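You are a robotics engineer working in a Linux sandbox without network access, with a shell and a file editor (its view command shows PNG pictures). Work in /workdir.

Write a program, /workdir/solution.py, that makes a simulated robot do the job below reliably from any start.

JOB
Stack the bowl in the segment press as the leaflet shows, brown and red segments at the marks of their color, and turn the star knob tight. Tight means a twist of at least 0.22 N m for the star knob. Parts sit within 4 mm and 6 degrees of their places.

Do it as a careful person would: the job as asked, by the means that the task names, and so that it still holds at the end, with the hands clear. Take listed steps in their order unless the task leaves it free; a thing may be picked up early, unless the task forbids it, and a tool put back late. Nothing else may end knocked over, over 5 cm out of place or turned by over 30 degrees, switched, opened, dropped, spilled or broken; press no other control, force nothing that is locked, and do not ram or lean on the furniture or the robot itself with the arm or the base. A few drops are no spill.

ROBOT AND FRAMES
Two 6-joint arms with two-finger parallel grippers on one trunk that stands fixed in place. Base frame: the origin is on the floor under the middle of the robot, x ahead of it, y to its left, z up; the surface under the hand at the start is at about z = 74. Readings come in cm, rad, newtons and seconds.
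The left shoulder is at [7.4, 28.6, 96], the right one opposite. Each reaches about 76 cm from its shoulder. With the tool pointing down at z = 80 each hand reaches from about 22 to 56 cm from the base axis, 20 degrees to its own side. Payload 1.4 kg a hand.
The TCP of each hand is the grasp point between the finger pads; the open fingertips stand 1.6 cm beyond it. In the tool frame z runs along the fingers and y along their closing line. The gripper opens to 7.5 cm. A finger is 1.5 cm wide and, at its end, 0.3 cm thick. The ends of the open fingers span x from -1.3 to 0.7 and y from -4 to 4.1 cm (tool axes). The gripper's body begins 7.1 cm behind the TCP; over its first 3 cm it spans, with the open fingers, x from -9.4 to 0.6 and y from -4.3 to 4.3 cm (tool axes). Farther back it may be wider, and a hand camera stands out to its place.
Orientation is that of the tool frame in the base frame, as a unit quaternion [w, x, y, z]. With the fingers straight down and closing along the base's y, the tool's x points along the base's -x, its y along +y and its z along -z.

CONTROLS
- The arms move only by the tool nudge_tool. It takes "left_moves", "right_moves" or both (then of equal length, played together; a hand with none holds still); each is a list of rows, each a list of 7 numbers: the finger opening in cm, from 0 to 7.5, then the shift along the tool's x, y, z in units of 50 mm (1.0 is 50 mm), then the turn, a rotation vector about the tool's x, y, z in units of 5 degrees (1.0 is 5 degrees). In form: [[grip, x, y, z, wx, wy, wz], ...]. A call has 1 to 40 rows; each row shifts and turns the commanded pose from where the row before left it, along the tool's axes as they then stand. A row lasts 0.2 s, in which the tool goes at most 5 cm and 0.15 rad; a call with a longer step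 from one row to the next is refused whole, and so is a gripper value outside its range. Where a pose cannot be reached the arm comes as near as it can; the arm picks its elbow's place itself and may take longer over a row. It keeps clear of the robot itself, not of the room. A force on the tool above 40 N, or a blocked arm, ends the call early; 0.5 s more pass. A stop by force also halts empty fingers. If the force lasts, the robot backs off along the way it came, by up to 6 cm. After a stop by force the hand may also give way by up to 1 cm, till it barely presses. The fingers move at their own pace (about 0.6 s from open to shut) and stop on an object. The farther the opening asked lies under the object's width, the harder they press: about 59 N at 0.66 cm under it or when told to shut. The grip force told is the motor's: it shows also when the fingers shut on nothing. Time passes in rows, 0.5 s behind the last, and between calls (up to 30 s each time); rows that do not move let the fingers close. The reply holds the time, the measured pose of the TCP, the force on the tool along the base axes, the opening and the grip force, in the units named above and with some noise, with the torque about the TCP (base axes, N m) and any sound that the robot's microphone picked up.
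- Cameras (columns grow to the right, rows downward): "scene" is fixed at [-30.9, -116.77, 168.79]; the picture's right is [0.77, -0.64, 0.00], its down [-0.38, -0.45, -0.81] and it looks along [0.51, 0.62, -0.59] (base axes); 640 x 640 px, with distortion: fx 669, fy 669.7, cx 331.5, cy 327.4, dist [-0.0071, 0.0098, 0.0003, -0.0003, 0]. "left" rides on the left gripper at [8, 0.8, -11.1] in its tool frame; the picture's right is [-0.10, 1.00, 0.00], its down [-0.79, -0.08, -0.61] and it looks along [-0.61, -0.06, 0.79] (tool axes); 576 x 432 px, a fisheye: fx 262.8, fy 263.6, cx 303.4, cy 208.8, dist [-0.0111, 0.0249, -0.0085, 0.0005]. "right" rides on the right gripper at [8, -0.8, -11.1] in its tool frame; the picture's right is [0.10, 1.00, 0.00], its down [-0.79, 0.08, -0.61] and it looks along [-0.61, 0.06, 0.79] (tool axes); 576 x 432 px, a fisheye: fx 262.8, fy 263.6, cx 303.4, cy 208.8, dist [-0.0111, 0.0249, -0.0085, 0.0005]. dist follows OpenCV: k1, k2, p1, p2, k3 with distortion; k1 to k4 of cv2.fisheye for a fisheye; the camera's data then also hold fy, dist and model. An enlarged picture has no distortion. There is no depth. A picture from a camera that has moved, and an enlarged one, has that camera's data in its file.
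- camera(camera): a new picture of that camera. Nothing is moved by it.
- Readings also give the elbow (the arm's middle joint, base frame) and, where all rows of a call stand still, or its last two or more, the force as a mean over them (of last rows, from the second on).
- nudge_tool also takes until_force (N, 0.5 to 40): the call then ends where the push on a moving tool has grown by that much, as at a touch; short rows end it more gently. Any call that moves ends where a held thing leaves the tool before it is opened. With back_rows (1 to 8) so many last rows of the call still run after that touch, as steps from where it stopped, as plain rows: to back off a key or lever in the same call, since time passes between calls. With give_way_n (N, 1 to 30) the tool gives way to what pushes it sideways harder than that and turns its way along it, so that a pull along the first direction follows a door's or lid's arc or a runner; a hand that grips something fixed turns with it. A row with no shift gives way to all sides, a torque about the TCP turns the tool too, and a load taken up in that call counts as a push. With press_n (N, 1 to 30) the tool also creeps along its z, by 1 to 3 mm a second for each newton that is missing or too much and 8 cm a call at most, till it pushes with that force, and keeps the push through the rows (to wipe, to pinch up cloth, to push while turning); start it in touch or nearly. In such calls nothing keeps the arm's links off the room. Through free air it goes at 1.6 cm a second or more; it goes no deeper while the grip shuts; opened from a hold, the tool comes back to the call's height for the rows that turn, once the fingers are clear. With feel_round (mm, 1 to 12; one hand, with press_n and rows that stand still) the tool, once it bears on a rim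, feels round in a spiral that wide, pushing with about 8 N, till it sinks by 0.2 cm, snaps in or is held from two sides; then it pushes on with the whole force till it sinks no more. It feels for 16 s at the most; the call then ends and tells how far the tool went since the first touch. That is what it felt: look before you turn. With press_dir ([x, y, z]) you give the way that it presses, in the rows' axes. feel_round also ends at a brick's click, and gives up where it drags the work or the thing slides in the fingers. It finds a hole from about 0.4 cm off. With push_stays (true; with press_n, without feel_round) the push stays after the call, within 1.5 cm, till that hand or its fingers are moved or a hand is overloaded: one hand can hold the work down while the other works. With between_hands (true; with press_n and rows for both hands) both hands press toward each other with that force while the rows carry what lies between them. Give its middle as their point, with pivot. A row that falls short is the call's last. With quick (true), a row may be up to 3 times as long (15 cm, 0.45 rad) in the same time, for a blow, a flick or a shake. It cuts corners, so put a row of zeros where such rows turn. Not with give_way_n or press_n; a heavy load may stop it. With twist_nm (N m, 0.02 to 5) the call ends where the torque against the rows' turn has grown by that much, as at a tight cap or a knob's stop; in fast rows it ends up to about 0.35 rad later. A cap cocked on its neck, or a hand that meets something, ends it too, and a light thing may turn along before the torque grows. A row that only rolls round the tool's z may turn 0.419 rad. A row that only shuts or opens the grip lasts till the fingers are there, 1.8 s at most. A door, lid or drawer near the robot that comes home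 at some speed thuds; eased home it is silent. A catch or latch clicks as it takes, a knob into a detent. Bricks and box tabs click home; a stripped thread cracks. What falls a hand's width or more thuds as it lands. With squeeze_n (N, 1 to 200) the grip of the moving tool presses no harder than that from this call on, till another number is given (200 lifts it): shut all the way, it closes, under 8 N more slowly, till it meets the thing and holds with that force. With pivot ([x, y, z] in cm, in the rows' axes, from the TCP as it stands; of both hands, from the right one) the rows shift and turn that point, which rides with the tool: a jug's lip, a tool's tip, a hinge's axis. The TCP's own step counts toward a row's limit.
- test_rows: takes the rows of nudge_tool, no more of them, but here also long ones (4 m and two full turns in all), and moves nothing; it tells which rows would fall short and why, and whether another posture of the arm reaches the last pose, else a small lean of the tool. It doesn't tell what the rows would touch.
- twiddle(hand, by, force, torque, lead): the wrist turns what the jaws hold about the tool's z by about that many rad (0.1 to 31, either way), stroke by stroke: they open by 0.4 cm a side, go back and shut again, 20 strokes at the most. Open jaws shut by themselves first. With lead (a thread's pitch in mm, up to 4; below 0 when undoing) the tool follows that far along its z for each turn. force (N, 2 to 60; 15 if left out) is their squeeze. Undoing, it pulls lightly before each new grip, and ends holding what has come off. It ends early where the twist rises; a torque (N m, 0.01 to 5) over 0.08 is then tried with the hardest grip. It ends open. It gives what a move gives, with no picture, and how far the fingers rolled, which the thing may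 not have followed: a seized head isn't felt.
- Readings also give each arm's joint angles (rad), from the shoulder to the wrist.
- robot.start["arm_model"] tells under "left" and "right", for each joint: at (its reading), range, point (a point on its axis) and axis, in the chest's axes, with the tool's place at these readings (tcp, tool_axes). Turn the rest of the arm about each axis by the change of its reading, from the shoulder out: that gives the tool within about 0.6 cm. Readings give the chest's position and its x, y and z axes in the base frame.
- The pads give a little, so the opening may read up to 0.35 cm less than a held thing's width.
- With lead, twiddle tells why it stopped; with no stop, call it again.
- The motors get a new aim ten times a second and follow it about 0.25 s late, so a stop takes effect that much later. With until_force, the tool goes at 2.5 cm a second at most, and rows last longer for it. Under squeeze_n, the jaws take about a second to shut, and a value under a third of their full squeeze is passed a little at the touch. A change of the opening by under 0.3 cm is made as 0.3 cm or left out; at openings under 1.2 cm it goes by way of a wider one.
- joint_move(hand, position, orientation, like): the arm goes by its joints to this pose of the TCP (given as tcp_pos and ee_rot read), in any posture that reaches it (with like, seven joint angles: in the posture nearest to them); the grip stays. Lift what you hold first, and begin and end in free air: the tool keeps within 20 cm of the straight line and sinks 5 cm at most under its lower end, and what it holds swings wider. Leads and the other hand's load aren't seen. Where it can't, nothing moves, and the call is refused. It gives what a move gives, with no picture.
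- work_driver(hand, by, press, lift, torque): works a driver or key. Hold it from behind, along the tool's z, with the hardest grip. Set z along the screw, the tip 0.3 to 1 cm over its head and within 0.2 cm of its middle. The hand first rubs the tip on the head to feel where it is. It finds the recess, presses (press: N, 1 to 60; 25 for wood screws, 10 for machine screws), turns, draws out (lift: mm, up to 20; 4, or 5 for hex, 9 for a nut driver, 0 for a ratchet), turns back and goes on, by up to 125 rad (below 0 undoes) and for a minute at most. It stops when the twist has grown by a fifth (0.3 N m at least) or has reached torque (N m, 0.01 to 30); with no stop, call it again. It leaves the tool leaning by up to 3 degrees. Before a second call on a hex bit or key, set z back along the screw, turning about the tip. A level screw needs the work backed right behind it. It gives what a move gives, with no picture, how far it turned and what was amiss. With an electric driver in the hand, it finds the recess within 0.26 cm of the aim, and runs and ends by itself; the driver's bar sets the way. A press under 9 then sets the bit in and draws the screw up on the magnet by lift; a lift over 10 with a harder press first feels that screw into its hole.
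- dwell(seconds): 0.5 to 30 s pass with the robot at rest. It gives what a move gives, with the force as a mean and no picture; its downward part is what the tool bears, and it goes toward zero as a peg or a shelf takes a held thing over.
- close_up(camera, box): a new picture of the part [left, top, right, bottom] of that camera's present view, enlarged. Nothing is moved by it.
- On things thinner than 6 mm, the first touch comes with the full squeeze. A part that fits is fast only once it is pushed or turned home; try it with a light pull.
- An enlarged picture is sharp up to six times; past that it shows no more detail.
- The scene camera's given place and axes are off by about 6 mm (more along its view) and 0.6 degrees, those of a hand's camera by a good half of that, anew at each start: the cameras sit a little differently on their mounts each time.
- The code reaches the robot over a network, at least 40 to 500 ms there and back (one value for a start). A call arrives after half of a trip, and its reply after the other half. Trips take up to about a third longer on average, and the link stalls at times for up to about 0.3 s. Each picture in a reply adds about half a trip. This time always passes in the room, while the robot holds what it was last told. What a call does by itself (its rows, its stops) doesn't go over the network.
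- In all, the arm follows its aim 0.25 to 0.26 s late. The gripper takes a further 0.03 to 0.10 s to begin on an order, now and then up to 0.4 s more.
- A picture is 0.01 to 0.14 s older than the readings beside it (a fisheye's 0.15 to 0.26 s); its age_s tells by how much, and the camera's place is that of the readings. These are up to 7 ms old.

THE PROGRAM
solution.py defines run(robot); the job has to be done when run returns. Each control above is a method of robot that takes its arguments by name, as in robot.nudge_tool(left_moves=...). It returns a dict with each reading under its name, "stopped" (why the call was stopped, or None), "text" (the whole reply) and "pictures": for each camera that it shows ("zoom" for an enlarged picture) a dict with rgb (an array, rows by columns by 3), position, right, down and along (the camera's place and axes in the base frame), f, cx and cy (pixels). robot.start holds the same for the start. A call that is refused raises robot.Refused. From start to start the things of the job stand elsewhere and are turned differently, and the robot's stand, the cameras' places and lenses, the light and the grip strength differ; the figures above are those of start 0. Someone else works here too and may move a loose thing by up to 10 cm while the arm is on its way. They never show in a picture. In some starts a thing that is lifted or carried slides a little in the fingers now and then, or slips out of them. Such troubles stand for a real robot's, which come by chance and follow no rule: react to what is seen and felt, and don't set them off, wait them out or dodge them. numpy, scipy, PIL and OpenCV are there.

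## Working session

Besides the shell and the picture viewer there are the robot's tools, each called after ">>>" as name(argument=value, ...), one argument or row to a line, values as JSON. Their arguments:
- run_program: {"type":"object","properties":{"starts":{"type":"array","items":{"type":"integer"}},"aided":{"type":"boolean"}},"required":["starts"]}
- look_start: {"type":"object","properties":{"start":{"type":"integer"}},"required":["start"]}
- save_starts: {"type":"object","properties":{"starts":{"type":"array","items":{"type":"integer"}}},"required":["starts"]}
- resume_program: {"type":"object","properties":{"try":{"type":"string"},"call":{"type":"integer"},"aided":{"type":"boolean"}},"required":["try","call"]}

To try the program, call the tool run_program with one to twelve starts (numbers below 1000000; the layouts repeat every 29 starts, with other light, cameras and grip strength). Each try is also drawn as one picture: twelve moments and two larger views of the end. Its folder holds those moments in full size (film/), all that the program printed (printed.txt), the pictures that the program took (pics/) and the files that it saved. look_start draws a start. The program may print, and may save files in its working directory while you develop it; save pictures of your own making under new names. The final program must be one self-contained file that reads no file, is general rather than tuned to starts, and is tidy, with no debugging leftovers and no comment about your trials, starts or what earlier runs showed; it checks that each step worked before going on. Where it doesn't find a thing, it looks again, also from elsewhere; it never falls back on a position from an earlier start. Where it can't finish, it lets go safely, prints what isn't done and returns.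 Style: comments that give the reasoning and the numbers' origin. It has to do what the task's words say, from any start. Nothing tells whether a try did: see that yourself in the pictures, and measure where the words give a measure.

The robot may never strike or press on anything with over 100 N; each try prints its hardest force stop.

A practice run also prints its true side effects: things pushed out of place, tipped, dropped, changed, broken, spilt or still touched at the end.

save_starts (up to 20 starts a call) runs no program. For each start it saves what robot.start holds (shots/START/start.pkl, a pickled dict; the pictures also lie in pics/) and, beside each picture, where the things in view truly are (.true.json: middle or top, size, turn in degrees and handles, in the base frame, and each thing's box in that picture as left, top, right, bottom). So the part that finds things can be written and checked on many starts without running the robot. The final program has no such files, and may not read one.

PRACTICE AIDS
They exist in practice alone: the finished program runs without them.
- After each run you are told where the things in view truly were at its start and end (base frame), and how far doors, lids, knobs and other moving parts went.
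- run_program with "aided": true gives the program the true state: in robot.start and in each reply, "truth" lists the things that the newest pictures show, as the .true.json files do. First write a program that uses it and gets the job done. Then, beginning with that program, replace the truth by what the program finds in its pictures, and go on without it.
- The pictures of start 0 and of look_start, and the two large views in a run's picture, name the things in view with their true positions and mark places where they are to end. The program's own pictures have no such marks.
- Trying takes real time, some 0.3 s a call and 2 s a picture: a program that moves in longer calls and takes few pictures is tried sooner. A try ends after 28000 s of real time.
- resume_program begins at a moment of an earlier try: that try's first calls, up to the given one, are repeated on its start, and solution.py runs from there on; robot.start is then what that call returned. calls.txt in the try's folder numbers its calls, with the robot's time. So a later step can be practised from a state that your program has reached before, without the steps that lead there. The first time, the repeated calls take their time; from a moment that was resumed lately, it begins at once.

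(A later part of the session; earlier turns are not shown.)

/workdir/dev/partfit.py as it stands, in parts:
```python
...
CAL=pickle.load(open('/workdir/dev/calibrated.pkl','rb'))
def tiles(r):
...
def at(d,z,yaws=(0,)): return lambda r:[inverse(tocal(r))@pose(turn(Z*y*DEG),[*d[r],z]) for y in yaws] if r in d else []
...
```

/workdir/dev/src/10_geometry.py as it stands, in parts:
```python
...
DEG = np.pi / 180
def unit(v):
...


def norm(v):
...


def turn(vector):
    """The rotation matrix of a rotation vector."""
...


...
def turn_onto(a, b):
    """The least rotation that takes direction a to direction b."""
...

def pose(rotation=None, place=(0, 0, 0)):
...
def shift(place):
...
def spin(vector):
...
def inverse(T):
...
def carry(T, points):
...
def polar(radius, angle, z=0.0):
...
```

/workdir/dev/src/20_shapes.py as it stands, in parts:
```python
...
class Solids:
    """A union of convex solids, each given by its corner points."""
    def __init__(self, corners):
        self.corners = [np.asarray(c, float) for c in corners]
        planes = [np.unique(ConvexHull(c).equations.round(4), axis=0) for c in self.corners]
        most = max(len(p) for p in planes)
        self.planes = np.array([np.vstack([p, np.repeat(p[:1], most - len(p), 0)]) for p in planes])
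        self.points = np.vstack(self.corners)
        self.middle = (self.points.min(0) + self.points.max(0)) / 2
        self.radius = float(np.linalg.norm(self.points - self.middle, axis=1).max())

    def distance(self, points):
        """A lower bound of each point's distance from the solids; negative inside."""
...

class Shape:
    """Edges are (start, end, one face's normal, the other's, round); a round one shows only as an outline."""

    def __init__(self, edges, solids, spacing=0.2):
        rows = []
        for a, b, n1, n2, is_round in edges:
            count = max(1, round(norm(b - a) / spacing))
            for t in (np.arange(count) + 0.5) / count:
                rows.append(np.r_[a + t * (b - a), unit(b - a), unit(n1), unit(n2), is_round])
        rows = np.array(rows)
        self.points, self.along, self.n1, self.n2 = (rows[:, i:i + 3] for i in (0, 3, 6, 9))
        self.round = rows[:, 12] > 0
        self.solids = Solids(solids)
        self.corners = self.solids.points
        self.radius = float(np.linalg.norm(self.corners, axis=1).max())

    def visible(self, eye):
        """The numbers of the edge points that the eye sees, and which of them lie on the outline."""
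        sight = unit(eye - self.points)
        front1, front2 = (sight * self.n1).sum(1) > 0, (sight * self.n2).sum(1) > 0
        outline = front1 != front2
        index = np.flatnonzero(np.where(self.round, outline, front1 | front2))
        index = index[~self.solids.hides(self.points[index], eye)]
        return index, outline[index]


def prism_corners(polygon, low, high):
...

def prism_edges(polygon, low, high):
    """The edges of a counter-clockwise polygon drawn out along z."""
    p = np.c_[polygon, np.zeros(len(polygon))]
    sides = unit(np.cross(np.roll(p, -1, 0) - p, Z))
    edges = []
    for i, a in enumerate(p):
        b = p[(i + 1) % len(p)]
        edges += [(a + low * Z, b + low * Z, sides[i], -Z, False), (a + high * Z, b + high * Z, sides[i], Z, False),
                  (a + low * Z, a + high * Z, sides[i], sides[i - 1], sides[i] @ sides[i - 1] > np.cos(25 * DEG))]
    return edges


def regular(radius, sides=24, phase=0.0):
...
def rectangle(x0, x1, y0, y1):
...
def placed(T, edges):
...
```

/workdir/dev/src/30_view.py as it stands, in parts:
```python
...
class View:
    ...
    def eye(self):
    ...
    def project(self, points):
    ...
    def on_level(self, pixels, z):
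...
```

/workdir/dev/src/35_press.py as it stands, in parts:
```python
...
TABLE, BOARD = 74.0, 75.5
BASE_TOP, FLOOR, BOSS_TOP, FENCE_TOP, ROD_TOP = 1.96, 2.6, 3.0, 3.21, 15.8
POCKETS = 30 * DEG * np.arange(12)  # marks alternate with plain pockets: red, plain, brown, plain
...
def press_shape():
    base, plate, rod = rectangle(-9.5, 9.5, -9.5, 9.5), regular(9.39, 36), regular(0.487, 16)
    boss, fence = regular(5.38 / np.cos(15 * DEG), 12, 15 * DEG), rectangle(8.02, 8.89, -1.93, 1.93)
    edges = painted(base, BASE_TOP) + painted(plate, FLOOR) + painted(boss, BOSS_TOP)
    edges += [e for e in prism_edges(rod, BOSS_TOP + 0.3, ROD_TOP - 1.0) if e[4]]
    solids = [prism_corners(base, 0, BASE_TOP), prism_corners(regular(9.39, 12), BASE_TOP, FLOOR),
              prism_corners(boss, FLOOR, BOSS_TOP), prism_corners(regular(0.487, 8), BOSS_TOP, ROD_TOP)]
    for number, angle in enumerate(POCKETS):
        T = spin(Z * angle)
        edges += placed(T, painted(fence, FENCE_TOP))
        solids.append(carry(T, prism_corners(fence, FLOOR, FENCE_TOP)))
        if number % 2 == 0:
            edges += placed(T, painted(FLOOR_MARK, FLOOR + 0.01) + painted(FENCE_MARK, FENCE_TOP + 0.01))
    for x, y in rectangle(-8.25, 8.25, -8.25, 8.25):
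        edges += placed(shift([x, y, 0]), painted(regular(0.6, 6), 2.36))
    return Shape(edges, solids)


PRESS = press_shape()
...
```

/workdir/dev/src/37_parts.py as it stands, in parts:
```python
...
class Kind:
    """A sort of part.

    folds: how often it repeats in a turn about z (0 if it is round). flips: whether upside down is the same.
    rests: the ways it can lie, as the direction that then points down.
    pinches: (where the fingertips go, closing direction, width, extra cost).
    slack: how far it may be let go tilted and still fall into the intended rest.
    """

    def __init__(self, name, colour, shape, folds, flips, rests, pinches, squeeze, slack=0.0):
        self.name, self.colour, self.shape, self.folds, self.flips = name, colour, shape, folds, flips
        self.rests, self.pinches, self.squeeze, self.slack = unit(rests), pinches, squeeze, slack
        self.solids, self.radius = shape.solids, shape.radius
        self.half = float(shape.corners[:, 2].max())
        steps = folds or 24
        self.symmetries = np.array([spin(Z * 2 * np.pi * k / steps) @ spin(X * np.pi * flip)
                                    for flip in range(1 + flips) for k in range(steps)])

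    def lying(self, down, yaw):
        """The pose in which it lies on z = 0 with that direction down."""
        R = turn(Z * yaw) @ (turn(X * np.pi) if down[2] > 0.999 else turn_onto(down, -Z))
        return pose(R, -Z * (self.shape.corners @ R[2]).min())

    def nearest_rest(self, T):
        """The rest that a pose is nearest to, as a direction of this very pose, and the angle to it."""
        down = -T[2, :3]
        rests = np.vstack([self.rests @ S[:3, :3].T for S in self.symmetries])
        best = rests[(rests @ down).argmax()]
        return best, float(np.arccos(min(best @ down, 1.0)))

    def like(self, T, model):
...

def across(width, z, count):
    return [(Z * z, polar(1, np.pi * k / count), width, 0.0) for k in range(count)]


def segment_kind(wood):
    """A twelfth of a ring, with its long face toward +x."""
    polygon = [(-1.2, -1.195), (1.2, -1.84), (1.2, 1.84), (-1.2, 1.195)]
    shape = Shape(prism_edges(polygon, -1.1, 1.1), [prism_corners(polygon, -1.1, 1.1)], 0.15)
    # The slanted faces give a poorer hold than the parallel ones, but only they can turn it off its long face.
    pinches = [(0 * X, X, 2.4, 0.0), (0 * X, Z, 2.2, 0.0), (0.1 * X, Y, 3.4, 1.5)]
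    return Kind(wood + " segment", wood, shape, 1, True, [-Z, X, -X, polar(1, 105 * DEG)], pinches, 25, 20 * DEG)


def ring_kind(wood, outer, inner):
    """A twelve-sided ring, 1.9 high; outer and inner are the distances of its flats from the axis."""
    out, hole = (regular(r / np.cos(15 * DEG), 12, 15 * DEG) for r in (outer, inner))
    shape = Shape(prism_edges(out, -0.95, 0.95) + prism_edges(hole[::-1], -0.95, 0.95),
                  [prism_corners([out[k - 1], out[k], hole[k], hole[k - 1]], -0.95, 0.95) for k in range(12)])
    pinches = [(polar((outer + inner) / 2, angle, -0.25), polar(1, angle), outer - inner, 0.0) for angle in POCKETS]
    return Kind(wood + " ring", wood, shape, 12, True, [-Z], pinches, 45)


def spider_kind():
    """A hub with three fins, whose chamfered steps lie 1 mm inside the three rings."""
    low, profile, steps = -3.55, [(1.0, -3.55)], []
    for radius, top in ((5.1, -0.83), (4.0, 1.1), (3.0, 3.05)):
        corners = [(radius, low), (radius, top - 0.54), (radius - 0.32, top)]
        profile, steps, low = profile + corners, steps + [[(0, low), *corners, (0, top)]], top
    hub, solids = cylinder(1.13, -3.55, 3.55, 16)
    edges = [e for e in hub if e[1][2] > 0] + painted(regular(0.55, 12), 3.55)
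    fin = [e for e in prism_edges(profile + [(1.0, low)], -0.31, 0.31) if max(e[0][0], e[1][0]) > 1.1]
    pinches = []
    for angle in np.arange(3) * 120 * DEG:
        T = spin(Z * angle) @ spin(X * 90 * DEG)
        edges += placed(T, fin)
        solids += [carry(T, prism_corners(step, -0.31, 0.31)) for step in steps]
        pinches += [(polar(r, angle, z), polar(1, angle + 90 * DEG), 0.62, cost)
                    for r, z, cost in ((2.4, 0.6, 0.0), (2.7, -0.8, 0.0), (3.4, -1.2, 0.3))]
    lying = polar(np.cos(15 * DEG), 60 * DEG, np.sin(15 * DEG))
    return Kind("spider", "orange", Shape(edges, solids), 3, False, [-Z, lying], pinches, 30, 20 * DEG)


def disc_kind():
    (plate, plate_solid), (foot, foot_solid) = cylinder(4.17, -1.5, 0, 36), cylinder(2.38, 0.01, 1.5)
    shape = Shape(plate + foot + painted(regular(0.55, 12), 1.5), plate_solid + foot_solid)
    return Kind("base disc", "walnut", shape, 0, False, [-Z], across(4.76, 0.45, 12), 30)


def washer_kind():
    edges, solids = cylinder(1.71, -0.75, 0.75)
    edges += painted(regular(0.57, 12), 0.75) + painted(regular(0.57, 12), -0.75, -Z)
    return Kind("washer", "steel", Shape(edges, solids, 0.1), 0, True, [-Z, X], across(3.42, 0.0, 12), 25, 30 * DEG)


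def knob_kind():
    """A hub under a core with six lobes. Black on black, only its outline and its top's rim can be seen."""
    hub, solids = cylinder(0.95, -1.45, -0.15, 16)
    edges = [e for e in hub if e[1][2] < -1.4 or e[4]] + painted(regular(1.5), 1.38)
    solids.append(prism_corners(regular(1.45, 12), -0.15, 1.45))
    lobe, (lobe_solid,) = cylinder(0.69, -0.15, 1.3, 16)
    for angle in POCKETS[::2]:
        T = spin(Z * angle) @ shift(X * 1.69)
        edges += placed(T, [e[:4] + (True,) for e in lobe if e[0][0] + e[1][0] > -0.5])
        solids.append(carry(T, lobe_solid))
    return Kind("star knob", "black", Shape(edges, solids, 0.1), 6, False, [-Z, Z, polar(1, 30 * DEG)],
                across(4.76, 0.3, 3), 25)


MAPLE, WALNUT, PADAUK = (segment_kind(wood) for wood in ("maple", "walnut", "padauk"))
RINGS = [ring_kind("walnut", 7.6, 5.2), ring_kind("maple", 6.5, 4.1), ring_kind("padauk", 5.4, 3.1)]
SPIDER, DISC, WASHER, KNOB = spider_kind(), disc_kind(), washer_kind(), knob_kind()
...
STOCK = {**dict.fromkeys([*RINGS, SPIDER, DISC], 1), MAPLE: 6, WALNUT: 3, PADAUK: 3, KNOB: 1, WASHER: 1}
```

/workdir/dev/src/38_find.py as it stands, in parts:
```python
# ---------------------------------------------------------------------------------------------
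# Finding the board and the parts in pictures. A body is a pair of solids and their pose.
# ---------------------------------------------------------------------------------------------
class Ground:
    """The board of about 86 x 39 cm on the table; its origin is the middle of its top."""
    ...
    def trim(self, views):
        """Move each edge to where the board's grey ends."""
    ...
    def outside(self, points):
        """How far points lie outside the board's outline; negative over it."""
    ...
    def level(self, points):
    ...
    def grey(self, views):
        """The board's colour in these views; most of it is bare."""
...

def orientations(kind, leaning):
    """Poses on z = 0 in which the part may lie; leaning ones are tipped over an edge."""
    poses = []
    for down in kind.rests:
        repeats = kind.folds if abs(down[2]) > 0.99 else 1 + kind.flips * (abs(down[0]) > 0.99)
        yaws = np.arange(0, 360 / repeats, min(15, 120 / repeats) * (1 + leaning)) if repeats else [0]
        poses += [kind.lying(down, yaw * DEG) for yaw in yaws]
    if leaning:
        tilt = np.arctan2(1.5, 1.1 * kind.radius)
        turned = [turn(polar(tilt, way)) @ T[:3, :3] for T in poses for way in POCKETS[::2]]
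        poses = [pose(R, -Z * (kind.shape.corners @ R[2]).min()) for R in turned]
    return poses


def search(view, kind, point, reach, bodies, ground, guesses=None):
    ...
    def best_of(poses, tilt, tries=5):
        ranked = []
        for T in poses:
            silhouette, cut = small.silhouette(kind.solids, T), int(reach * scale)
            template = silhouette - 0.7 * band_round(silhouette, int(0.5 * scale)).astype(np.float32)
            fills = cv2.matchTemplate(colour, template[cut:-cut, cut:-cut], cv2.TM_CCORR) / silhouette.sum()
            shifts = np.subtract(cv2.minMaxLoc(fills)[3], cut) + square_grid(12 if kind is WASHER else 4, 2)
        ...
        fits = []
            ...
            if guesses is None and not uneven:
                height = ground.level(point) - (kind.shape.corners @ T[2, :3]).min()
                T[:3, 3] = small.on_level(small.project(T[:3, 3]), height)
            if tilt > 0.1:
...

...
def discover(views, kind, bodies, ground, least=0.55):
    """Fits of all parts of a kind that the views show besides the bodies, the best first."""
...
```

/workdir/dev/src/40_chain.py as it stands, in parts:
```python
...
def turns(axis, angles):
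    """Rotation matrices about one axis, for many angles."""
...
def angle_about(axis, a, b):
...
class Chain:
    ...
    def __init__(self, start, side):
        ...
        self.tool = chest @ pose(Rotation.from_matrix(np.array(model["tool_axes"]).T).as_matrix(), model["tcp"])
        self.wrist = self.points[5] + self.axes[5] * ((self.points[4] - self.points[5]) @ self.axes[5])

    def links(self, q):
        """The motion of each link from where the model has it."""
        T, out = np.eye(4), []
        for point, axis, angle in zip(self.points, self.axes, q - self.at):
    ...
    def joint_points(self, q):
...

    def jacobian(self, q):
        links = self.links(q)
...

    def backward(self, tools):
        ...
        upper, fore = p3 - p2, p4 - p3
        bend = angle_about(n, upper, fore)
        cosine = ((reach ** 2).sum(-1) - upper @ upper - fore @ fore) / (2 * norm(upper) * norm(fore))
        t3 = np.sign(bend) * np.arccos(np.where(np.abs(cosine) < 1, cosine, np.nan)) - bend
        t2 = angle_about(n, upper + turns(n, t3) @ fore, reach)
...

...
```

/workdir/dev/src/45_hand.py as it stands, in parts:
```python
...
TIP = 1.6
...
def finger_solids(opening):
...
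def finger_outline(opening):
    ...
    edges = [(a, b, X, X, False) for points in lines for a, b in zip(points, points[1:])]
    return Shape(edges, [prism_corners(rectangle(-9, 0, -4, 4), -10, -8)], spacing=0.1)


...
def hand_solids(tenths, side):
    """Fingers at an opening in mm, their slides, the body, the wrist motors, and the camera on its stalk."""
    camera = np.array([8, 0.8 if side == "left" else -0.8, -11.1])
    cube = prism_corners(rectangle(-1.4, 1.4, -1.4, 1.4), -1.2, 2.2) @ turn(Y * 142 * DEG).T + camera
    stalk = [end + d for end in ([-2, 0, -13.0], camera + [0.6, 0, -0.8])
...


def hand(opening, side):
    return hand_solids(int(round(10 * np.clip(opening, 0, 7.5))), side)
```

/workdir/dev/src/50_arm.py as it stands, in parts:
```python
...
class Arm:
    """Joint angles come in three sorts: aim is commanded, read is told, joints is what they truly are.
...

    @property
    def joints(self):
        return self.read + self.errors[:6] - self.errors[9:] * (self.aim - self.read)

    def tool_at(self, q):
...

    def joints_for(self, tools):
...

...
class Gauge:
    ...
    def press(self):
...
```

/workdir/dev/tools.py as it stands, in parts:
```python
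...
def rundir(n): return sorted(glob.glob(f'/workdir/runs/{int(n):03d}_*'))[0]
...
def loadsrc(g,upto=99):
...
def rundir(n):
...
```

View /tmp/a.png

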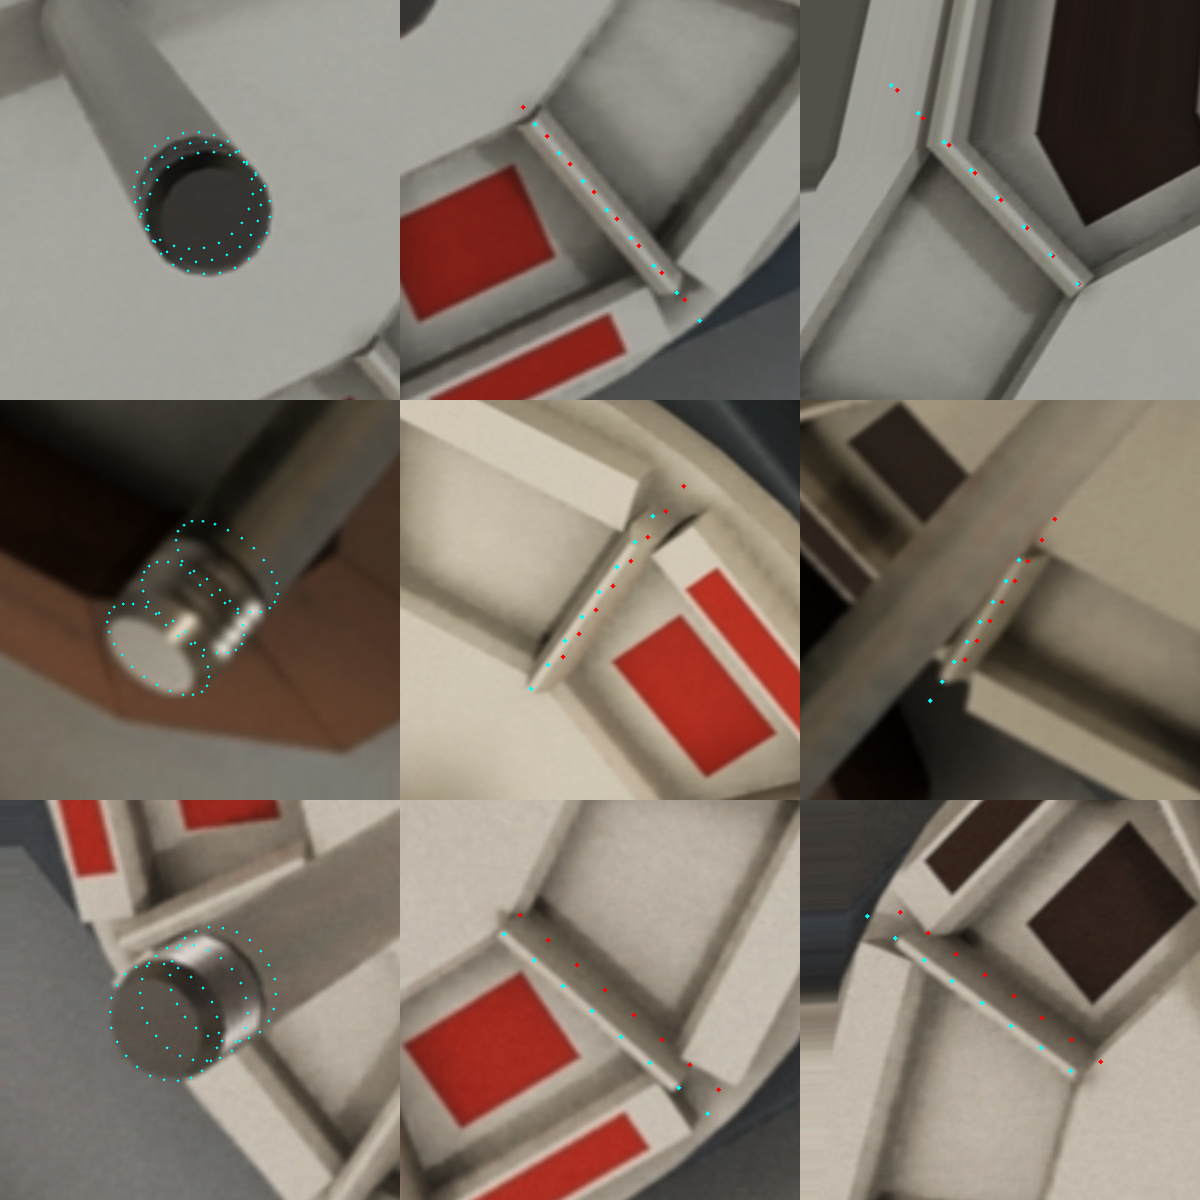

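```bash
cd /workdir/dev; python3 - <<'E'
p='src/20_shapes.py'; s=open(p).read()
s=s.replace('''        self.middle = (self.points.min(0) + self.points.max(0)) / 2
        self.radius = float(np.linalg.norm(self.points - self.middle, axis=1).max())
''','''        self.low, self.high = self.points.min(0), self.points.max(0)
        self.middle = (self.low + self.high) / 2
        self.radius = float(np.linalg.norm(self.points - self.middle, axis=1).max())

    @functools.cached_property
    def skin(self):
        """Points along the edges and across the faces, closer together on small things."""
        spacing, points = np.clip(self.radius / 11, 0.55, 8), [self.points]
        for corners in self.corners:
            for a, b in {tuple(sorted(pair)) for face in ConvexHull(corners).simplices
                         for pair in zip(face, np.roll(face, 1))}:
                points.append(np.linspace(corners[a], corners[b], int(norm(corners[a] - corners[b]) / spacing) + 2))
        points = np.vstack(points)
        return points[np.unique(np.round(points / (0.5 * spacing)), axis=0, return_index=True)[1]]
''')
s=s.replace('''class Shape:
''','''def apart(body, other, most):
    """The distance between two bodies, or most if it is more. A body is a pair of solids and their pose."""
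    (a, A), (b, B) = body, other
    T = inverse(A) @ B
    if norm(np.maximum(np.abs(carry(T, b.middle) - a.middle) - (a.high - a.middle), 0)) < b.radius + most:
        for solids, points in ((a, carry(T, b.skin)), (b, carry(inverse(T), a.skin))):
            points = points[((points > solids.low - most) & (points < solids.high + most)).all(1)]
            most = min(most, solids.distance(points).min()) if len(points) and most > 0 else most
    return most


class Shape:
''')
s=s.replace('''def prism_edges(''','''def box(x0, x1, y0, y1, low, high):
    return prism_corners(rectangle(x0, x1, y0, y1), low, high)


def prism_edges(''')
open(p,'w').write(s)

p='src/35_press.py'; s=open(p).read()
s=s.replace("BASE_TOP, FLOOR, BOSS_TOP, FENCE_TOP, ROD_TOP = 1.96, 2.6, 3.0, 3.21, 15.8","BASE_TOP, FLOOR, BOSS_TOP, FENCE_TOP, DIVIDER_TOP, ROD_TOP = 1.96, 2.6, 3.0, 3.21, 3.5, 15.8")
s=s.replace("""        solids.append(carry(T, prism_corners(fence, FLOOR, FENCE_TOP)))
""","""        solids.append(carry(T, prism_corners(fence, FLOOR, FENCE_TOP)))
        solids.append(carry(T @ spin(Z * 15 * DEG), box(5.45, 8.55, -0.1, 0.1, FLOOR, DIVIDER_TOP - 0.05)))
""")
open(p,'w').write(s)

p='src/40_chain.py'; s=open(p).read()
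s=s.replace('''self.points[5]) @ self.axes[5])
''','''self.points[5]) @ self.axes[5])
        # The elbow stays bent by 20 degrees; nearer to straight, small steps would take large turns.
        self.bend = angle_about(self.axes[1], self.points[2] - self.points[1], self.points[3] - self.points[2])
        self.low[2] = self.at[2] - self.bend + 20 * DEG
''')
s=s.replace('''        bend = angle_about(n, upper, fore)
''','').replace("t3 = np.sign(bend) * np.arccos(np.where(np.abs(cosine) < 1, cosine, np.nan)) - bend","t3 = np.arccos(np.where(np.abs(cosine) < 1, cosine, np.nan)) - self.bend")
s=s.replace('''    def jacobian(self, q):''','''    def balls(self, q):
        """The centres of balls of 4.5 cm radius that fill the forearm and the two wrist motors."""
        links, points = self.links(q), self.joint_points(q)
        motor = carry(links[3], self.points[4] + 3.3 * unit(self.points[4] - self.wrist))
        return np.vstack([np.linspace(points[2], points[3], 6), motor, carry(links[3], self.wrist)])

    def jacobian(self, q):''')
open(p,'w').write(s)

p='src/45_hand.py'; s=open(p).read()
old=s[s.index('    cube = prism_corners'):s.index('def hand(opening')]
s=s.replace(old,'''    cube = box(-1.3, 1.3, -1.3, 1.3, -1.4, 1.3) @ turn(Y * 142 * DEG).T + camera
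    stalk = [end + corner for end in ([-2, 0, -12.6], camera + [0.4, 0, -0.6])
             for corner in box(0, 0.1, -0.7, 0.7, -0.7, 0.7)]
    return Solids(finger_solids(tenths / 10) + [
        box(-9.5, 0.7, -4.4, 4.4, -9.4, -6.5), cube, stalk,
        prism_corners(regular(3.3, 8), -21, -9.4) - 4.4 * X, box(-9.5, -7, -2, 2, -12, -9.4)])


''').replace("Fingers at an opening in mm, their slides, the body, the wrist motors, and the camera on its stalk.","Fingers at an opening in mm, the body, the camera on its stalk, the roll motor and a socket.")
s=s.replace("[prism_corners(rectangle(-9, 0, -4, 4), -10, -8)]","[box(-9, 0, -4, 4, -10, -8)]")
open(p,'w').write(s)

p='src/37_parts.py'; s=open(p).read()
old=s[s.index('    folds: how often'):s.index('    def lying(self')]
s=s.replace(old,'''    folds: how often it repeats in a turn about z (0 if it is round). flips: whether upside down is the same.
    rests: the ways it can lie, as the direction that then points down; it may be put down in the first stands.
    pinches: (a point, the closing direction, the width, how far the fingertips pass the point, extra cost).
    slack: by how many steps of 10 degrees it may be let go tilted and still fall into the intended rest.
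    """

    def __init__(self, name, colour, shape, folds, flips, rests, pinches, squeeze, slack=0, stands=1):
        self.name, self.colour, self.shape, self.folds, self.flips = name, colour, shape, folds, flips
        self.rests, self.pinches, self.squeeze, self.slack, self.stands = unit(rests), pinches, squeeze, slack, stands
        self.solids, self.radius = shape.solids, shape.radius
        self.half = float(shape.corners[:, 2].max())
        steps = folds or 24
        self.symmetries = np.array([spin(Z * 2 * np.pi * k / steps) @ spin(X * np.pi * flip)
                                    for flip in range(1 + flips) for k in range(steps)])

    def drop(self, T):
        """How far its lowest point lies under its origin."""
        return -float((self.shape.corners @ T[2, :3]).min())

''')
s=s.replace("return pose(R, -Z * (self.shape.corners @ R[2]).min())","return pose(R, Z * self.drop(R))")
s=s.replace(s[s.index('def across('):s.index('def segment_kind')],'')
s=s.replace('''    # The slanted faces give a poorer hold than the parallel ones, but only they can turn it off its long face.
    pinches = [(0 * X, X, 2.4, 0.0), (0 * X, Z, 2.2, 0.0), (0.1 * X, Y, 3.4, 1.5)]
    return Kind(wood + " segment", wood, shape, 1, True, [-Z, X, -X, polar(1, 105 * DEG)], pinches, 25, 20 * DEG)''','''    # The fingertips end at half height, over the press's fence. The slanted faces give a poor hold.
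    pinches = [(0 * X, X, 2.4, 0.05, 0), (0 * X, Z, 2.2, 0.25, 0), (0.1 * X, Y, 3.4, 0.25, 13)]
    return Kind(wood + " segment", wood, shape, 1, True, [-Z, polar(1, 105 * DEG), X, -X], pinches, 25, 2, 2)''')
s=s.replace("    pinches = [(polar((outer + inner) / 2, angle, -0.25), polar(1, angle), outer - inner, 0.0) for angle in POCKETS]","    pinches = [(X * (outer + inner) / 2, X, outer - inner, depth, cost) for depth, cost in ((0.45, 0), (0.2, 2))]")
old=s[s.index('    pinches = []\n    for angle in np.arange(3)'):s.index('def disc_kind')]
s=s.replace(old,'''    for angle in np.arange(3) * 120 * DEG:
        T = spin(Z * angle) @ spin(X * 90 * DEG)
        edges += placed(T, fin)
        solids += [carry(T, prism_corners(step, -0.31, 0.31)) for step in steps]
    pinches = [(np.array([r, 0, z]), Y, 0.62, 0.6, cost) for r, z, cost in ((2.3, 1, 0), (2.6, -0.4, 0), (3.3, -1, 1))]
    lying = polar(np.cos(15 * DEG), 60 * DEG, np.sin(15 * DEG))
    return Kind("spider", "orange", Shape(edges, solids), 3, False, [-Z, lying], pinches, 45, 1, 2)


''')
s=s.replace('''return Kind("base disc", "walnut", shape, 0, False, [-Z], across(4.76, 0.45, 12), 30)''','''pinches = [(0.75 * Z, X, 4.76, depth, cost) for depth, cost in ((0.3, 0), (0.0, 2))]
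    return Kind("base disc", "walnut", shape, 0, False, [-Z], pinches, 35)''')
s=s.replace('''Shape(edges, solids, 0.1), 0, True, [-Z, X], across(3.42, 0.0, 12), 25, 30 * DEG)''','''Shape(edges, solids, 0.1), 0, True, [-Z, X], [(0 * X, X, 3.42, 0.2, 0)], 25, 4)''')
s=s.replace('''[-Z, Z, polar(1, 30 * DEG)],
                across(4.76, 0.3, 3), 25)''','''[-Z, polar(1, 30 * DEG), Z],
                [(0.55 * Z, X, 4.76, 0.7, 0)], 30, 1, 2)''')
open(p,'w').write(s)

p='src/38_find.py'; s=open(p).read()
s=s.replace('''def orientations(kind, leaning):
    """Poses on z = 0 in which the part may lie; leaning ones are tipped over an edge."""
    poses = []
    for down in kind.rests:''','''def orientations(kind, leaning, rests=None):
    """Poses on z = 0 in which the part may lie; leaning ones are tipped over an edge."""
    poses = []
    for down in kind.rests[:rests]:''')
s=s.replace("poses = [pose(R, -Z * (kind.shape.corners @ R[2]).min()) for R in turned]","poses = [pose(R, Z * kind.drop(R)) for R in turned]")
s=s.replace('''                height = ground.level(point) - (kind.shape.corners @ T[2, :3]).min()
                T[:3, 3] = small.on_level(small.project(T[:3, 3]), height)''','''                T[:3, 3] = small.on_level(small.project(T[:3, 3]), ground.level(point) + kind.drop(T))''')
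s=s.replace(" A body is a pair of solids and their pose.","")
open(p,'w').write(s)
E
cat > src/55_room.py <<'E'
# ---------------------------------------------------------------------------------------------
# What stands where, and ways through it.
# ---------------------------------------------------------------------------------------------
FIXED = np.eye(4)
TABLE_TOP = Solids([box(-20, 130, -130, 130, TABLE - 10, TABLE)])
# The shelf that carries the arms, the mast behind it, and the two turrets.
TRUNK = Solids([box(-8, 16.3, -44, 44, 80, 92.3), box(-10, 1, -6, 6, 92, 180),
                *(prism_corners(regular(6.5, 8), 92, 103) + [6, y, 0] for y in (-30, 30))])
# Until the table has been seen, the hands keep above the press's rod and before the leaflet.
UNSEEN = Solids([box(16, 130, -130, 130, TABLE, 92.5), box(60, 130, -130, 130, 92, 102)])
# Behind the board stand a tray and the leaflet, which leans back by 22 degrees.
BEHIND = Solids([[[x, y, z] for y in (-60, 60) for x, z in ((-0.3, 2.5), (8.5, 26), (40, 26), (40, 2.5))]])


class Thing:
    """A part and where it was last seen. One that sits in the press has a seat, its pose on the press."""

    def __init__(self, kind, T):
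        self.kind, self.pose, self.seat, self.lost, self.failures = kind, T, None, False, 0

    @property
    def body(self):
        return self.kind.solids, self.pose


class Room:
    def __init__(self, arms):
        self.arms, self.things, self.press, self.ground = arms, [], None, None

    def move_press(self, T):
        self.press = T
        for thing in self.things:
            if thing.seat is not None:
                thing.pose = T @ thing.seat

    def bodies(self, but=None):
        return [(PRESS.solids, self.press)] + [t.body for t in self.things if t is not but and not t.lost]

    def obstacles(self, but=None):
        if self.ground is None:
            return [(TRUNK, FIXED), (UNSEEN, FIXED)]
        ground = self.ground
        # A part that lies behind the board shows that there is room for it.
        back = 0 if but is None else carry(inverse(ground.pose), but.pose[:3, 3])[0] + 3
        behind = ground.pose @ shift(X * max(ground.half[0], back))
        return [(ground.solids, ground.pose), *self.bodies(but), (TABLE_TOP, FIXED), (TRUNK, FIXED), (BEHIND, behind)]

    def clearance(self, arm, q, opening, obstacles, most, held=None, enough=-np.inf):
        """The least distance of the arm, and of what it holds, from the obstacles; it stops under enough."""
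        tool, balls = arm.tool_at(q), arm.chain.balls(q) + arm.errors[6:9]
        movers = [(hand(opening, arm.side), tool)] + ([(held[0], tool @ inverse(held[1]))] if held else [])
        for solids, T in obstacles:
            if solids.radius > 9:
                most = min(most, solids.distance(carry(inverse(T), balls)).min() - 4.5)
            for mover in movers:
                most = apart((solids, T), mover, most)
            if most < enough:
                break
        return most

    def route(self, arm, goal, opening, thing=None, grip=None):
        """A list of joint angles that ends with the goal, or None. With a grip, the arm holds the thing."""
        held = None if grip is None else (thing.kind.solids, grip)
        other = self.arms[1 - self.arms.index(arm)]
        obstacles = self.obstacles(thing if held else None) + [(hand(other.opening, other.side), other.tool)]
        start, margin = arm.joints, 2.2  # the arm cuts corners by about 1 cm, and things are known to 1 cm
        ends = [(arm.tool_at(q)[:3, 3], self.clearance(arm, q, opening, obstacles, margin, held))
                for q in (start, goal)]

        def free(a, b):
            count = int(np.abs(b - a) @ [50, 50, 45, 25, 20, 13] / 2.5) + 2
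            for t in sorted(np.linspace(0, 1, count), key=lambda t: (7.7 * t + 0.15) % 1):
                q = a + t * (b - a)
                place = arm.tool_at(q)[:3, 3]
                need = min(margin, *(least - 0.15 + 0.2 * norm(place - end) for end, least in ends))
                if self.clearance(arm, q, opening, obstacles, margin, held, need) < need:
                    return False
            return True

        def raised(q, height):
            T = arm.tool_at(q)
            return q if T[2, 3] > height else arm.nearest(shift(Z * (height - T[2, 3])) @ T, q)

        if free(start, goal):
            return [goal]
        for height in (85, 88, 92, 96, 100, 105):
            up, down = raised(start, height), raised(goal, height)
            for way in ([up, goal], [down, goal], [up, down, goal]):
                if all(free(a, b) for a, b in zip([start] + way, way)):
                    return way
        # Otherwise a tree of short legs grows from each end until the two see each other.
        random, trees = np.random.default_rng(0), [[[start]], [[goal]]]
        for attempt in range(240):
            tree, opposite = trees[attempt % 2], trees[1 - attempt % 2]
            way = tree[random.integers(len(tree))]
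            q = way[-1] + random.normal(size=6) * [0.2, 0.15, 0.2, 0.3, 0.2, 0.5] * random.uniform(0.3, 1.5)
            q = raised(q, arm.tool_at(way[-1])[2, 3])
            if arm.leeway(q) > 0.04 and free(way[-1], q):
                tree.append(way + [q])
                nearest = min(opposite, key=lambda other_way: norm(other_way[-1] - q))
                if free(q, nearest[-1]):
                    first, second = (nearest, tree[-1]) if attempt % 2 else (tree[-1], nearest)
                    return first[1:] + second[::-1]
        return None

    def free_spots(self, thing, count=14):
        """Places on the board, spread out, at which a part can be put down."""
        ground, radius = self.ground, thing.kind.radius
        spots = carry(ground.pose, [[x, y, 0] for x in np.arange(-18, 18, 1.5) for y in np.arange(-42, 42, 1.5)])
        room = np.min([solids.distance(carry(inverse(T), spots + Z)) for solids, T in self.bodies(thing)], 0) - radius
        room = np.minimum(room, 2 - ground.outside(spots) - radius)
        reach = np.sort([np.linalg.norm((spots - arm.foot)[:, :2], axis=1) for arm in self.arms], 0)
        # Roomy places that both arms reach come first.
        merit = np.minimum(room, 4.5) - 0.1 * np.maximum(reach[1] - 45, 0) - 0.2 * np.maximum(reach[0] - 42, 0)
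        merit[(room < 1.2) | (ground.outside(spots) > -0.6 * radius - 1.5)] = -np.inf
        chosen = []
        while len(chosen) < count and merit.max() > -np.inf:
            chosen.append(spots[merit.argmax()])
            merit[np.linalg.norm(spots - chosen[-1], axis=1) < 6] = -np.inf
        return chosen
E
cat > src/60_plan.py <<'E'
# ---------------------------------------------------------------------------------------------
# Planning grips. A part may have to be put down on its way, to be turned over or to change hands.
# ---------------------------------------------------------------------------------------------
ANGLES = 36  # directions from which the fingers come, round the closing line
HOVER = 4.5  # from this much higher, the hand's camera sees a part past the fingertips
CARRY_COST = 10


class Seat:
    """A place in the press. A part arrives at the height arrival over it, and is last aimed at the height gate."""

    def __init__(self, kind, bottom, radius=0.0, angle=0.0, rim=ROD_TOP):
        self.kind, self.thing = kind, None
        self.pose = spin(Z * angle) @ shift([radius, 0, bottom + kind.half])
        self.gate = rim - bottom + 0.4
        self.arrival = HOVER if radius else ROD_TOP - bottom + 1.6


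@functools.lru_cache(maxsize=None)
def grips_of(kind):
    """Poses of the tool in the part's frame, by pinch, way round, angle and symmetry."""
    grips = np.zeros((len(kind.pinches), 2, ANGLES, 1, 4, 4))
    for pinch, side, angle in np.ndindex(grips.shape[:3]):
        point, closing, _, depth, _ = kind.pinches[pinch]
        along = turn(closing * angle * 2 * np.pi / ANGLES) @ (-Z if abs(closing[2]) < 0.9 else X)
        y = closing * (1 - 2 * side)
        grips[pinch, side, angle] = pose(np.array([np.cross(y, along), y, along]).T, point + (depth - TIP) * along)
    return kind.symmetries @ grips


def approach(kind, T, tool):
    """The shift from a grip to where the fingers are clear of the part: upward, but along the pads."""
    way = unit(Z - tool[2, 1] * tool[:3, 1])
    top = (carry(T, kind.shape.corners) @ way).max()
    return way * max(HOVER, top - carry(tool, Z * TIP) @ way + 2.0)


def posture_costs(arm, tools, lifts, floors):
    """What speaks against each tool pose: lean, and joints near their ends there or a lift higher."""
    costs = np.full(tools.shape[:-2], np.inf, np.float32)
    extremes = np.array([[-0.47, 0, TIP], [0.62, 0, TIP], [-9.4, 0, -5.5], [9.8, 0, -11], [8, 0, -9.3]])
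    lowest = (tools[..., 2, :3] @ extremes.T).min(-1) + tools[..., 2, 3]
    fair = (tools[..., 2, 2] < -np.cos(62 * DEG)) & (lowest > floors + 0.1)
    low = tools[fair]
    high = low.copy()
    high[:, 2, 3] += np.broadcast_to(lifts, fair.shape)[fair]
    leeway = np.minimum(arm.leeway(arm.joints_for(low)), arm.leeway(arm.joints_for(high)))
    lean = np.arccos(np.minimum(-low[:, 2, 2], 1))
    costs[fair] = np.where(leeway > 0.06, 2.5 * (lean / (30 * DEG)) ** 2 + 4 * np.maximum(1 - leeway / 0.25, 0), np.inf)
    return costs


class Plan:
    """The first carry on the cheapest way of a thing to one of some seats; its cost is infinite if there is none.

    Places are where it lies, the seats, and with detours the rests on free spots. Postures are costed for all of
    them at once; the slower test for collisions is made only along the way that seems best, until one passes.
    tight allows less room round the fingers.
    """

    def __init__(self, room, thing, seats, detours, tight):
        self.room, self.thing, self.seats, self.tight, kind = room, thing, seats, tight, thing.kind
        self.obstacles, self.grips = room.obstacles(thing), grips_of(kind)
        stands = [shift(spot) @ T for spot in room.free_spots(thing)
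                  for T in orientations(kind, False, kind.stands)] if detours else []
        self.places = np.array([thing.pose] + [room.press @ seat.pose for seat in seats] + stands)
        lifts = np.array([HOVER] + [seat.arrival for seat in seats] + [HOVER] * len(stands))
        floors = np.array([TABLE] + [BOARD] * (len(lifts) - 1))
        costs = np.array([[posture_costs(arm, T @ self.grips, lift, floor)
                           for T, lift, floor in zip(self.places, lifts, floors)] for arm in room.arms])
        costs += np.array([pinch[4] / 2 for pinch in kind.pinches], np.float32)[:, None, None, None]
        if kind is KNOB:  # it is turned in the grip in which it arrives
            costs[:, 1:1 + len(seats), :, :, 1:] = np.inf
        self.cost, passed, least = np.inf, set(), costs.min(-1)
        for _ in range(500):
            cost, stations = self.cheapest(least)
            stations = [(*station, int(costs[station].argmin())) for station in stations]
            failed = next((s for s in stations if s not in passed and not (self.fits(s) and not passed.add(s))), None)
            if failed is None:
                break
            costs[failed] = np.inf
            least[failed[:-1]] = costs[failed[:-1]].min()
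        if stations and failed is None:
            pick, put = stations[:2]
            self.cost, self.arm, self.pinch = cost, room.arms[pick[0]], kind.pinches[pick[2]]
            self.grip = self.grips[pick[2:]]
            self.seat = seats[put[1] - 1] if put[1] <= len(seats) else None
            # Where the part is to be let go, told so that the same grip applies.
            self.target = self.places[put[1]] @ self.grips[put[2:]] @ inverse(self.grip)

    def cheapest(self, least):
        """The least total cost, and the stations on that way: (arm, place, pinch, way round, angle)."""
        first, slack = 1 + len(self.seats), self.thing.kind.slack
        tilts = sorted(range(-slack, slack + 1), key=abs)
        puts = least.copy()
        puts[:, first:] = np.min([np.roll(least[:, first:], -tilt, -1) + 0.8 * abs(tilt) for tilt in tilts], 0)
        to_go = np.full(len(self.places), np.inf, np.float32)
        for _ in range(5 if len(self.places) > first else 1):
            to_go[0], to_go[1:first] = np.inf, 0
            onward = puts + to_go[:, None, None, None]
            totals = least + onward.min(1, keepdims=True)
            to_go = CARRY_COST + totals.min((0, 2, 3, 4))
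        place, stations = 0, []
        while to_go[0] < np.inf and not 0 < place < first:
            arm, *grip = map(int, np.unravel_index(totals[:, place].argmin(), totals[:, place].shape))
            stations.append((arm, place, *grip))
            place = int(onward[(arm, slice(None), *grip)].argmin())
            angles = [(grip[2] + tilt) % ANGLES for tilt in tilts[:1 if place < first else None]]
            angle = min(zip(tilts, angles), key=lambda pair: least[arm, place, *grip[:2], pair[1]] + 0.8 * abs(pair[0]))
            stations.append((arm, place, *grip[:2], angle[1]))
        return float(to_go[0]), stations

    def fits(self, station):
        arm, place, pinch = self.room.arms[station[0]], station[1], self.thing.kind.pinches[station[2]]
        seat = self.seats[place - 1] if 0 < place <= len(self.seats) else None
        return self.is_clear(arm, self.places[place], self.grips[station[2:]], pinch[2], seat)

    def spare(self, seat=None):
        """How much wider than the part the fingers open, and how far they keep from other things."""
        return (0.7, 0.08) if seat or self.tight else (1.8, 0.27)

    def is_clear(self, arm, T, grip, width, seat=None):
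        """Whether the open hand can come to a grip of the part at T, and leave it."""
        kind, tool, (wider, margin) = self.thing.kind, T @ grip, self.spare(seat)
        if apart((hand(width + wider, arm.side), tool), (kind.solids, T), 0.2) < 0.1:
            return False
        away = Z * seat.arrival if seat else approach(kind, T, tool)
        for share in np.linspace(0, 1, int(norm(away) / 2) + 1):
            q, need = arm.joints_for(shift(share * away) @ tool), margin + 0.02 * share * norm(away)
            if arm.leeway(q) < 0.04 or self.room.clearance(arm, q, width + wider, self.obstacles, 1, None, need) < need:
                return False
        return True
E
python3 - <<'E'
p='/workdir/dev/src/50_arm.py'; s=open(p).read()
s=s.replace('''    @property
    def tool(self):''','''    def nearest(self, tool, q):
        """Joint angles near q that bring the TCP to a pose's place, leaning the tool where it has to."""
        return self.chain.nearest(shift(-self.errors[6:9]) @ tool, q - self.errors[:6], 0.1) + self.errors[:6]

    @property
    def tool(self):''')
s=s.replace("self.chain.nearest(shift(-self.errors[6:9]) @ tool, q - self.errors[:6], 0.1) + self.errors[:6]","self.chain.nearest(shift(-self.errors[6:9]) @ tool, q, 0.13)")
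open(p,'w').write(s)
E
cat > t_plan.py <<'E'
"""plan all carries offline, teleporting the things"""
from partfit import *
import time,os
loadsrc(globals(),60)
class Fake: pass
def world(r):
    f=f'/tmp/world_{r}.pkl'; V=tiles(r); P=CAL[r][0]; g=Ground(V,P[:3,3])
    for side in('left','right'):
        W=[v for v in V if v.log['side']==side]; grey=g.grey(W)
        for v in W: v.grey=grey
    g.trim(V)
    if not os.path.exists(f):
        bodies=[(PRESS.solids,P)]; out=[]
        for kind,n in STOCK.items():
            F=discover(V,kind,bodies,g)[:n]; bodies+=[(kind.solids,x.pose) for x in F]; out+=[(kind.name,x.pose) for x in F]
        pickle.dump(out,open(f,'wb'))
    rob=Fake(); rob.start=pickle.load(open(rundir(r)+'/start.pkl','rb')); arms=[Arm(rob,s) for s in('left','right')]
    room=Room(arms); room.press,room.ground=P,g; K={k.name:k for k in STOCK}
    room.things=[Thing(K[n],T) for n,T in pickle.load(open(f,'rb'))]
    for a in arms: a.read=a.aim=park(a)
    return room
def park(a): return np.array([1.0 if a.side=='left' else -1.0,-.35,1.75,1.35,1.553,0])
def layers():
    seg=lambda k,i:Seat(k,FLOOR,6.69,POCKETS[i],DIVIDER_TOP)
    return [[seg(PADAUK,i) for i in(0,4,8)]+[seg(WALNUT,i) for i in(2,6,10)],[seg(MAPLE,i) for i in range(1,12,2)],[Seat(SPIDER,BOSS_TOP,0,60*DEG)],
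      [Seat(RINGS[0],4.8,rim=5.72)],[Seat(RINGS[1],6.7,rim=7.65)],[Seat(RINGS[2],8.6,rim=9.6)],[Seat(DISC,10.5)],[Seat(WASHER,13.5)],[Seat(KNOB,15.)]]
def lean(T): return np.degrees(np.arccos(-T[2,2]))
for r in sys.argv[1:]:
    room=world(r); line=r+': '; tp=tr=0
    for layer in layers():
        for n in range(20):
            seats=[s for s in layer if s.thing is None]
            if not seats: break
            things=[t for t in room.things if t.seat is None and any(s.kind is t.kind for s in seats)]; t0=time.time(); best=None
            for det,tight in((0,0),(1,0),(1,1)):
                for t in sorted(things,key=lambda t:norm(t.pose[:2,3]-room.press[:2,3])):
                    p=Plan(room,t,[s for s in seats if s.kind is t.kind],det,tight)
                    if best is None or p.cost<best.cost: best=p
                    if det and p.cost<np.inf: break
                if best.cost<(20 if not det else np.inf): break
            tp+=time.time()-t0
            if best.cost==np.inf: line+=f' NOPLAN {things[0].kind.name} {things[0].pose[:3,3].round()}'; break
            p=best; a=p.arm; t=p.thing; tool=t.pose@p.grip; t0=time.time()
            for b in room.arms:
                if b is not a: b.read=b.aim=park(b)
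            q=a.joints_for(shift(approach(t.kind,t.pose,tool))@tool); w1=room.route(a,q,p.pinch[2]+1.8); a.read=a.aim=a.joints_for(shift(Z*HOVER)@tool)
            q=a.joints_for(shift(Z*(p.seat.arrival if p.seat else HOVER))@p.target@p.grip); w2=room.route(a,q,p.pinch[2],t,p.grip); a.read=a.aim=q; tr+=time.time()-t0
            line+=f" {t.kind.name[0]}{t.kind.name.split()[-1][0]}{a.side[0].upper()}{'' if p.seat else '>'+str(p.target[:2,3].round().astype(int))}{'T' if p.tight else ''}({lean(tool):.0f},{lean(p.target@p.grip):.0f}|{len(w1) if w1 else 'NOROUTE'},{len(w2) if w2 else 'NOROUTE'})"
            if p.seat: p.seat.thing=t; t.seat=p.seat.pose; t.pose=room.press@t.seat
            else:
                down,ang=t.kind.nearest_rest(p.target); R=turn_onto(p.target[:3,:3]@down,-Z)@p.target[:3,:3]; t.pose=pose(R,[*p.target[:2,3],BOARD+t.kind.drop(R)])
    print(line,f' plan {tp:.0f}s route {tr:.0f}s',flush=True)
E
export OMP_NUM_THREADS=1 OPENBLAS_NUM_THREADS=1; (timeout 550 python3 t_plan.py 10_3 10_8 > /tmp/o1 2>&1 & timeout 550 python3 t_plan.py 9_7 10_23 > /tmp/o2 2>&1; wait); cat /tmp/o1 /tmp/o2
```

```text
10_3:  wsR(0,0|1,3) wsR(10,10|4,1) psL(10,10|1,1) psR(30,30|1,1) wsL>[23 12](30,10|1,2) wsR(0,0|1,2) psL>[29 13](20,10|1,1) psR(10,10|1,6) msR(0,0|8,2) msR(0,0|2,2) msR(1,0|2,2) msR(1,0|3,2) msL>[31  2](30,10|2,3) msL(20,20|1,2) NOPLAN maple segment [20.  3. 77.] ssR(40,40|1,2) wrR(0,0|1,2) mrR(1,0|1,3) prR(29,30|2,3) bdR(0,0|2,2) wwR(27,20|2,3) skR>[31  4](41,40|2,2) skR(0,0|2,2)  plan 21s route 9s
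10_8:  wsR(30,30|1,2) wsL>[47 10](20,10|1,1) wsR(20,20|1,1) wsR>[ 45 -40](20,10|2,3) wsR(0,0|1,6) psL>[43 11](0,0|1,1) psR(20,20|2,6) psL>[43 11](10,10|1,1) psR(20,20|1,2) psL>[43 11](50,20|1,2) psR(30,30|2,1) msR(0,0|2,5) msR(20,20|6,5) msR(21,20|7,3) msR>[41 -5](1,0|3,1) msR(0,0|1,2) msR(10,10|2,3) msL>[43  4](10,10|1,1) msR(10,10|2,2) NOPLAN spider [ 74. -20.  79.] wrR(0,0|5,3) mrR(20,20|1,2) NOPLAN padauk ring [ 71. -59.  76.] bdR(30,30|2,2) wwR(10,10|2,3) skR(0,0|3,2)  plan 17s route 11s
9_7:  wsL(1,0|1,4) wsL(10,10|5,5) wsL(9,10|3,1) psL>[32 -4](21,10|1,2) psL(0,0|1,5) psL>[32 -4](43,50|1,3) psL(0,0|2,3) psL>[32 -4]T(40,15|6,3) psL>[32 -4](42,30|2,2) psL(0,0|2,1) msL(0,0|2,6) msL(0,0|6,3) msL(1,0|3,2) msL(1,0|2,5) msL>[32 -4](1,0|4,3) msL(0,0|1,4) msL>[32 -4](1,0|1,2) msL(0,0|1,2) NOPLAN spider [64. 63. 79.] wrL(1,0|3,3) mrL(0,0|2,3) prR>[38  3](45,50|2,3) prL(10,10|1,3) bdL(20,20|3,2) wwL>[34 -4]T(10,40|2,2) wwL(0,0|2,3) skL(0,0|2,2)  plan 18s route 13s
10_23:  wsR(0,0|1,4) wsR(10,10|4,1) wsL(10,10|1,2) psL(26,30|3,1) psR(30,30|1,3) psR(30,30|6,2) msR(0,0|3,3) msR(0,0|7,5) msR(1,0|3,2) msR(10,10|1,3) msR>[35  4](25,50|7,5) msR(0,0|1,2) msL>[35 -3](20,50|1,2) msR(0,0|2,2) ssL(40,40|1,2) wrR(0,0|1,3) mrR(0,0|2,3) NOPLAN padauk ring [ 68. -58.  77.] bdR(30,30|3,2) wwR(40,50|2,3) skR(0,0|3,2)  plan 6s route 10s
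```

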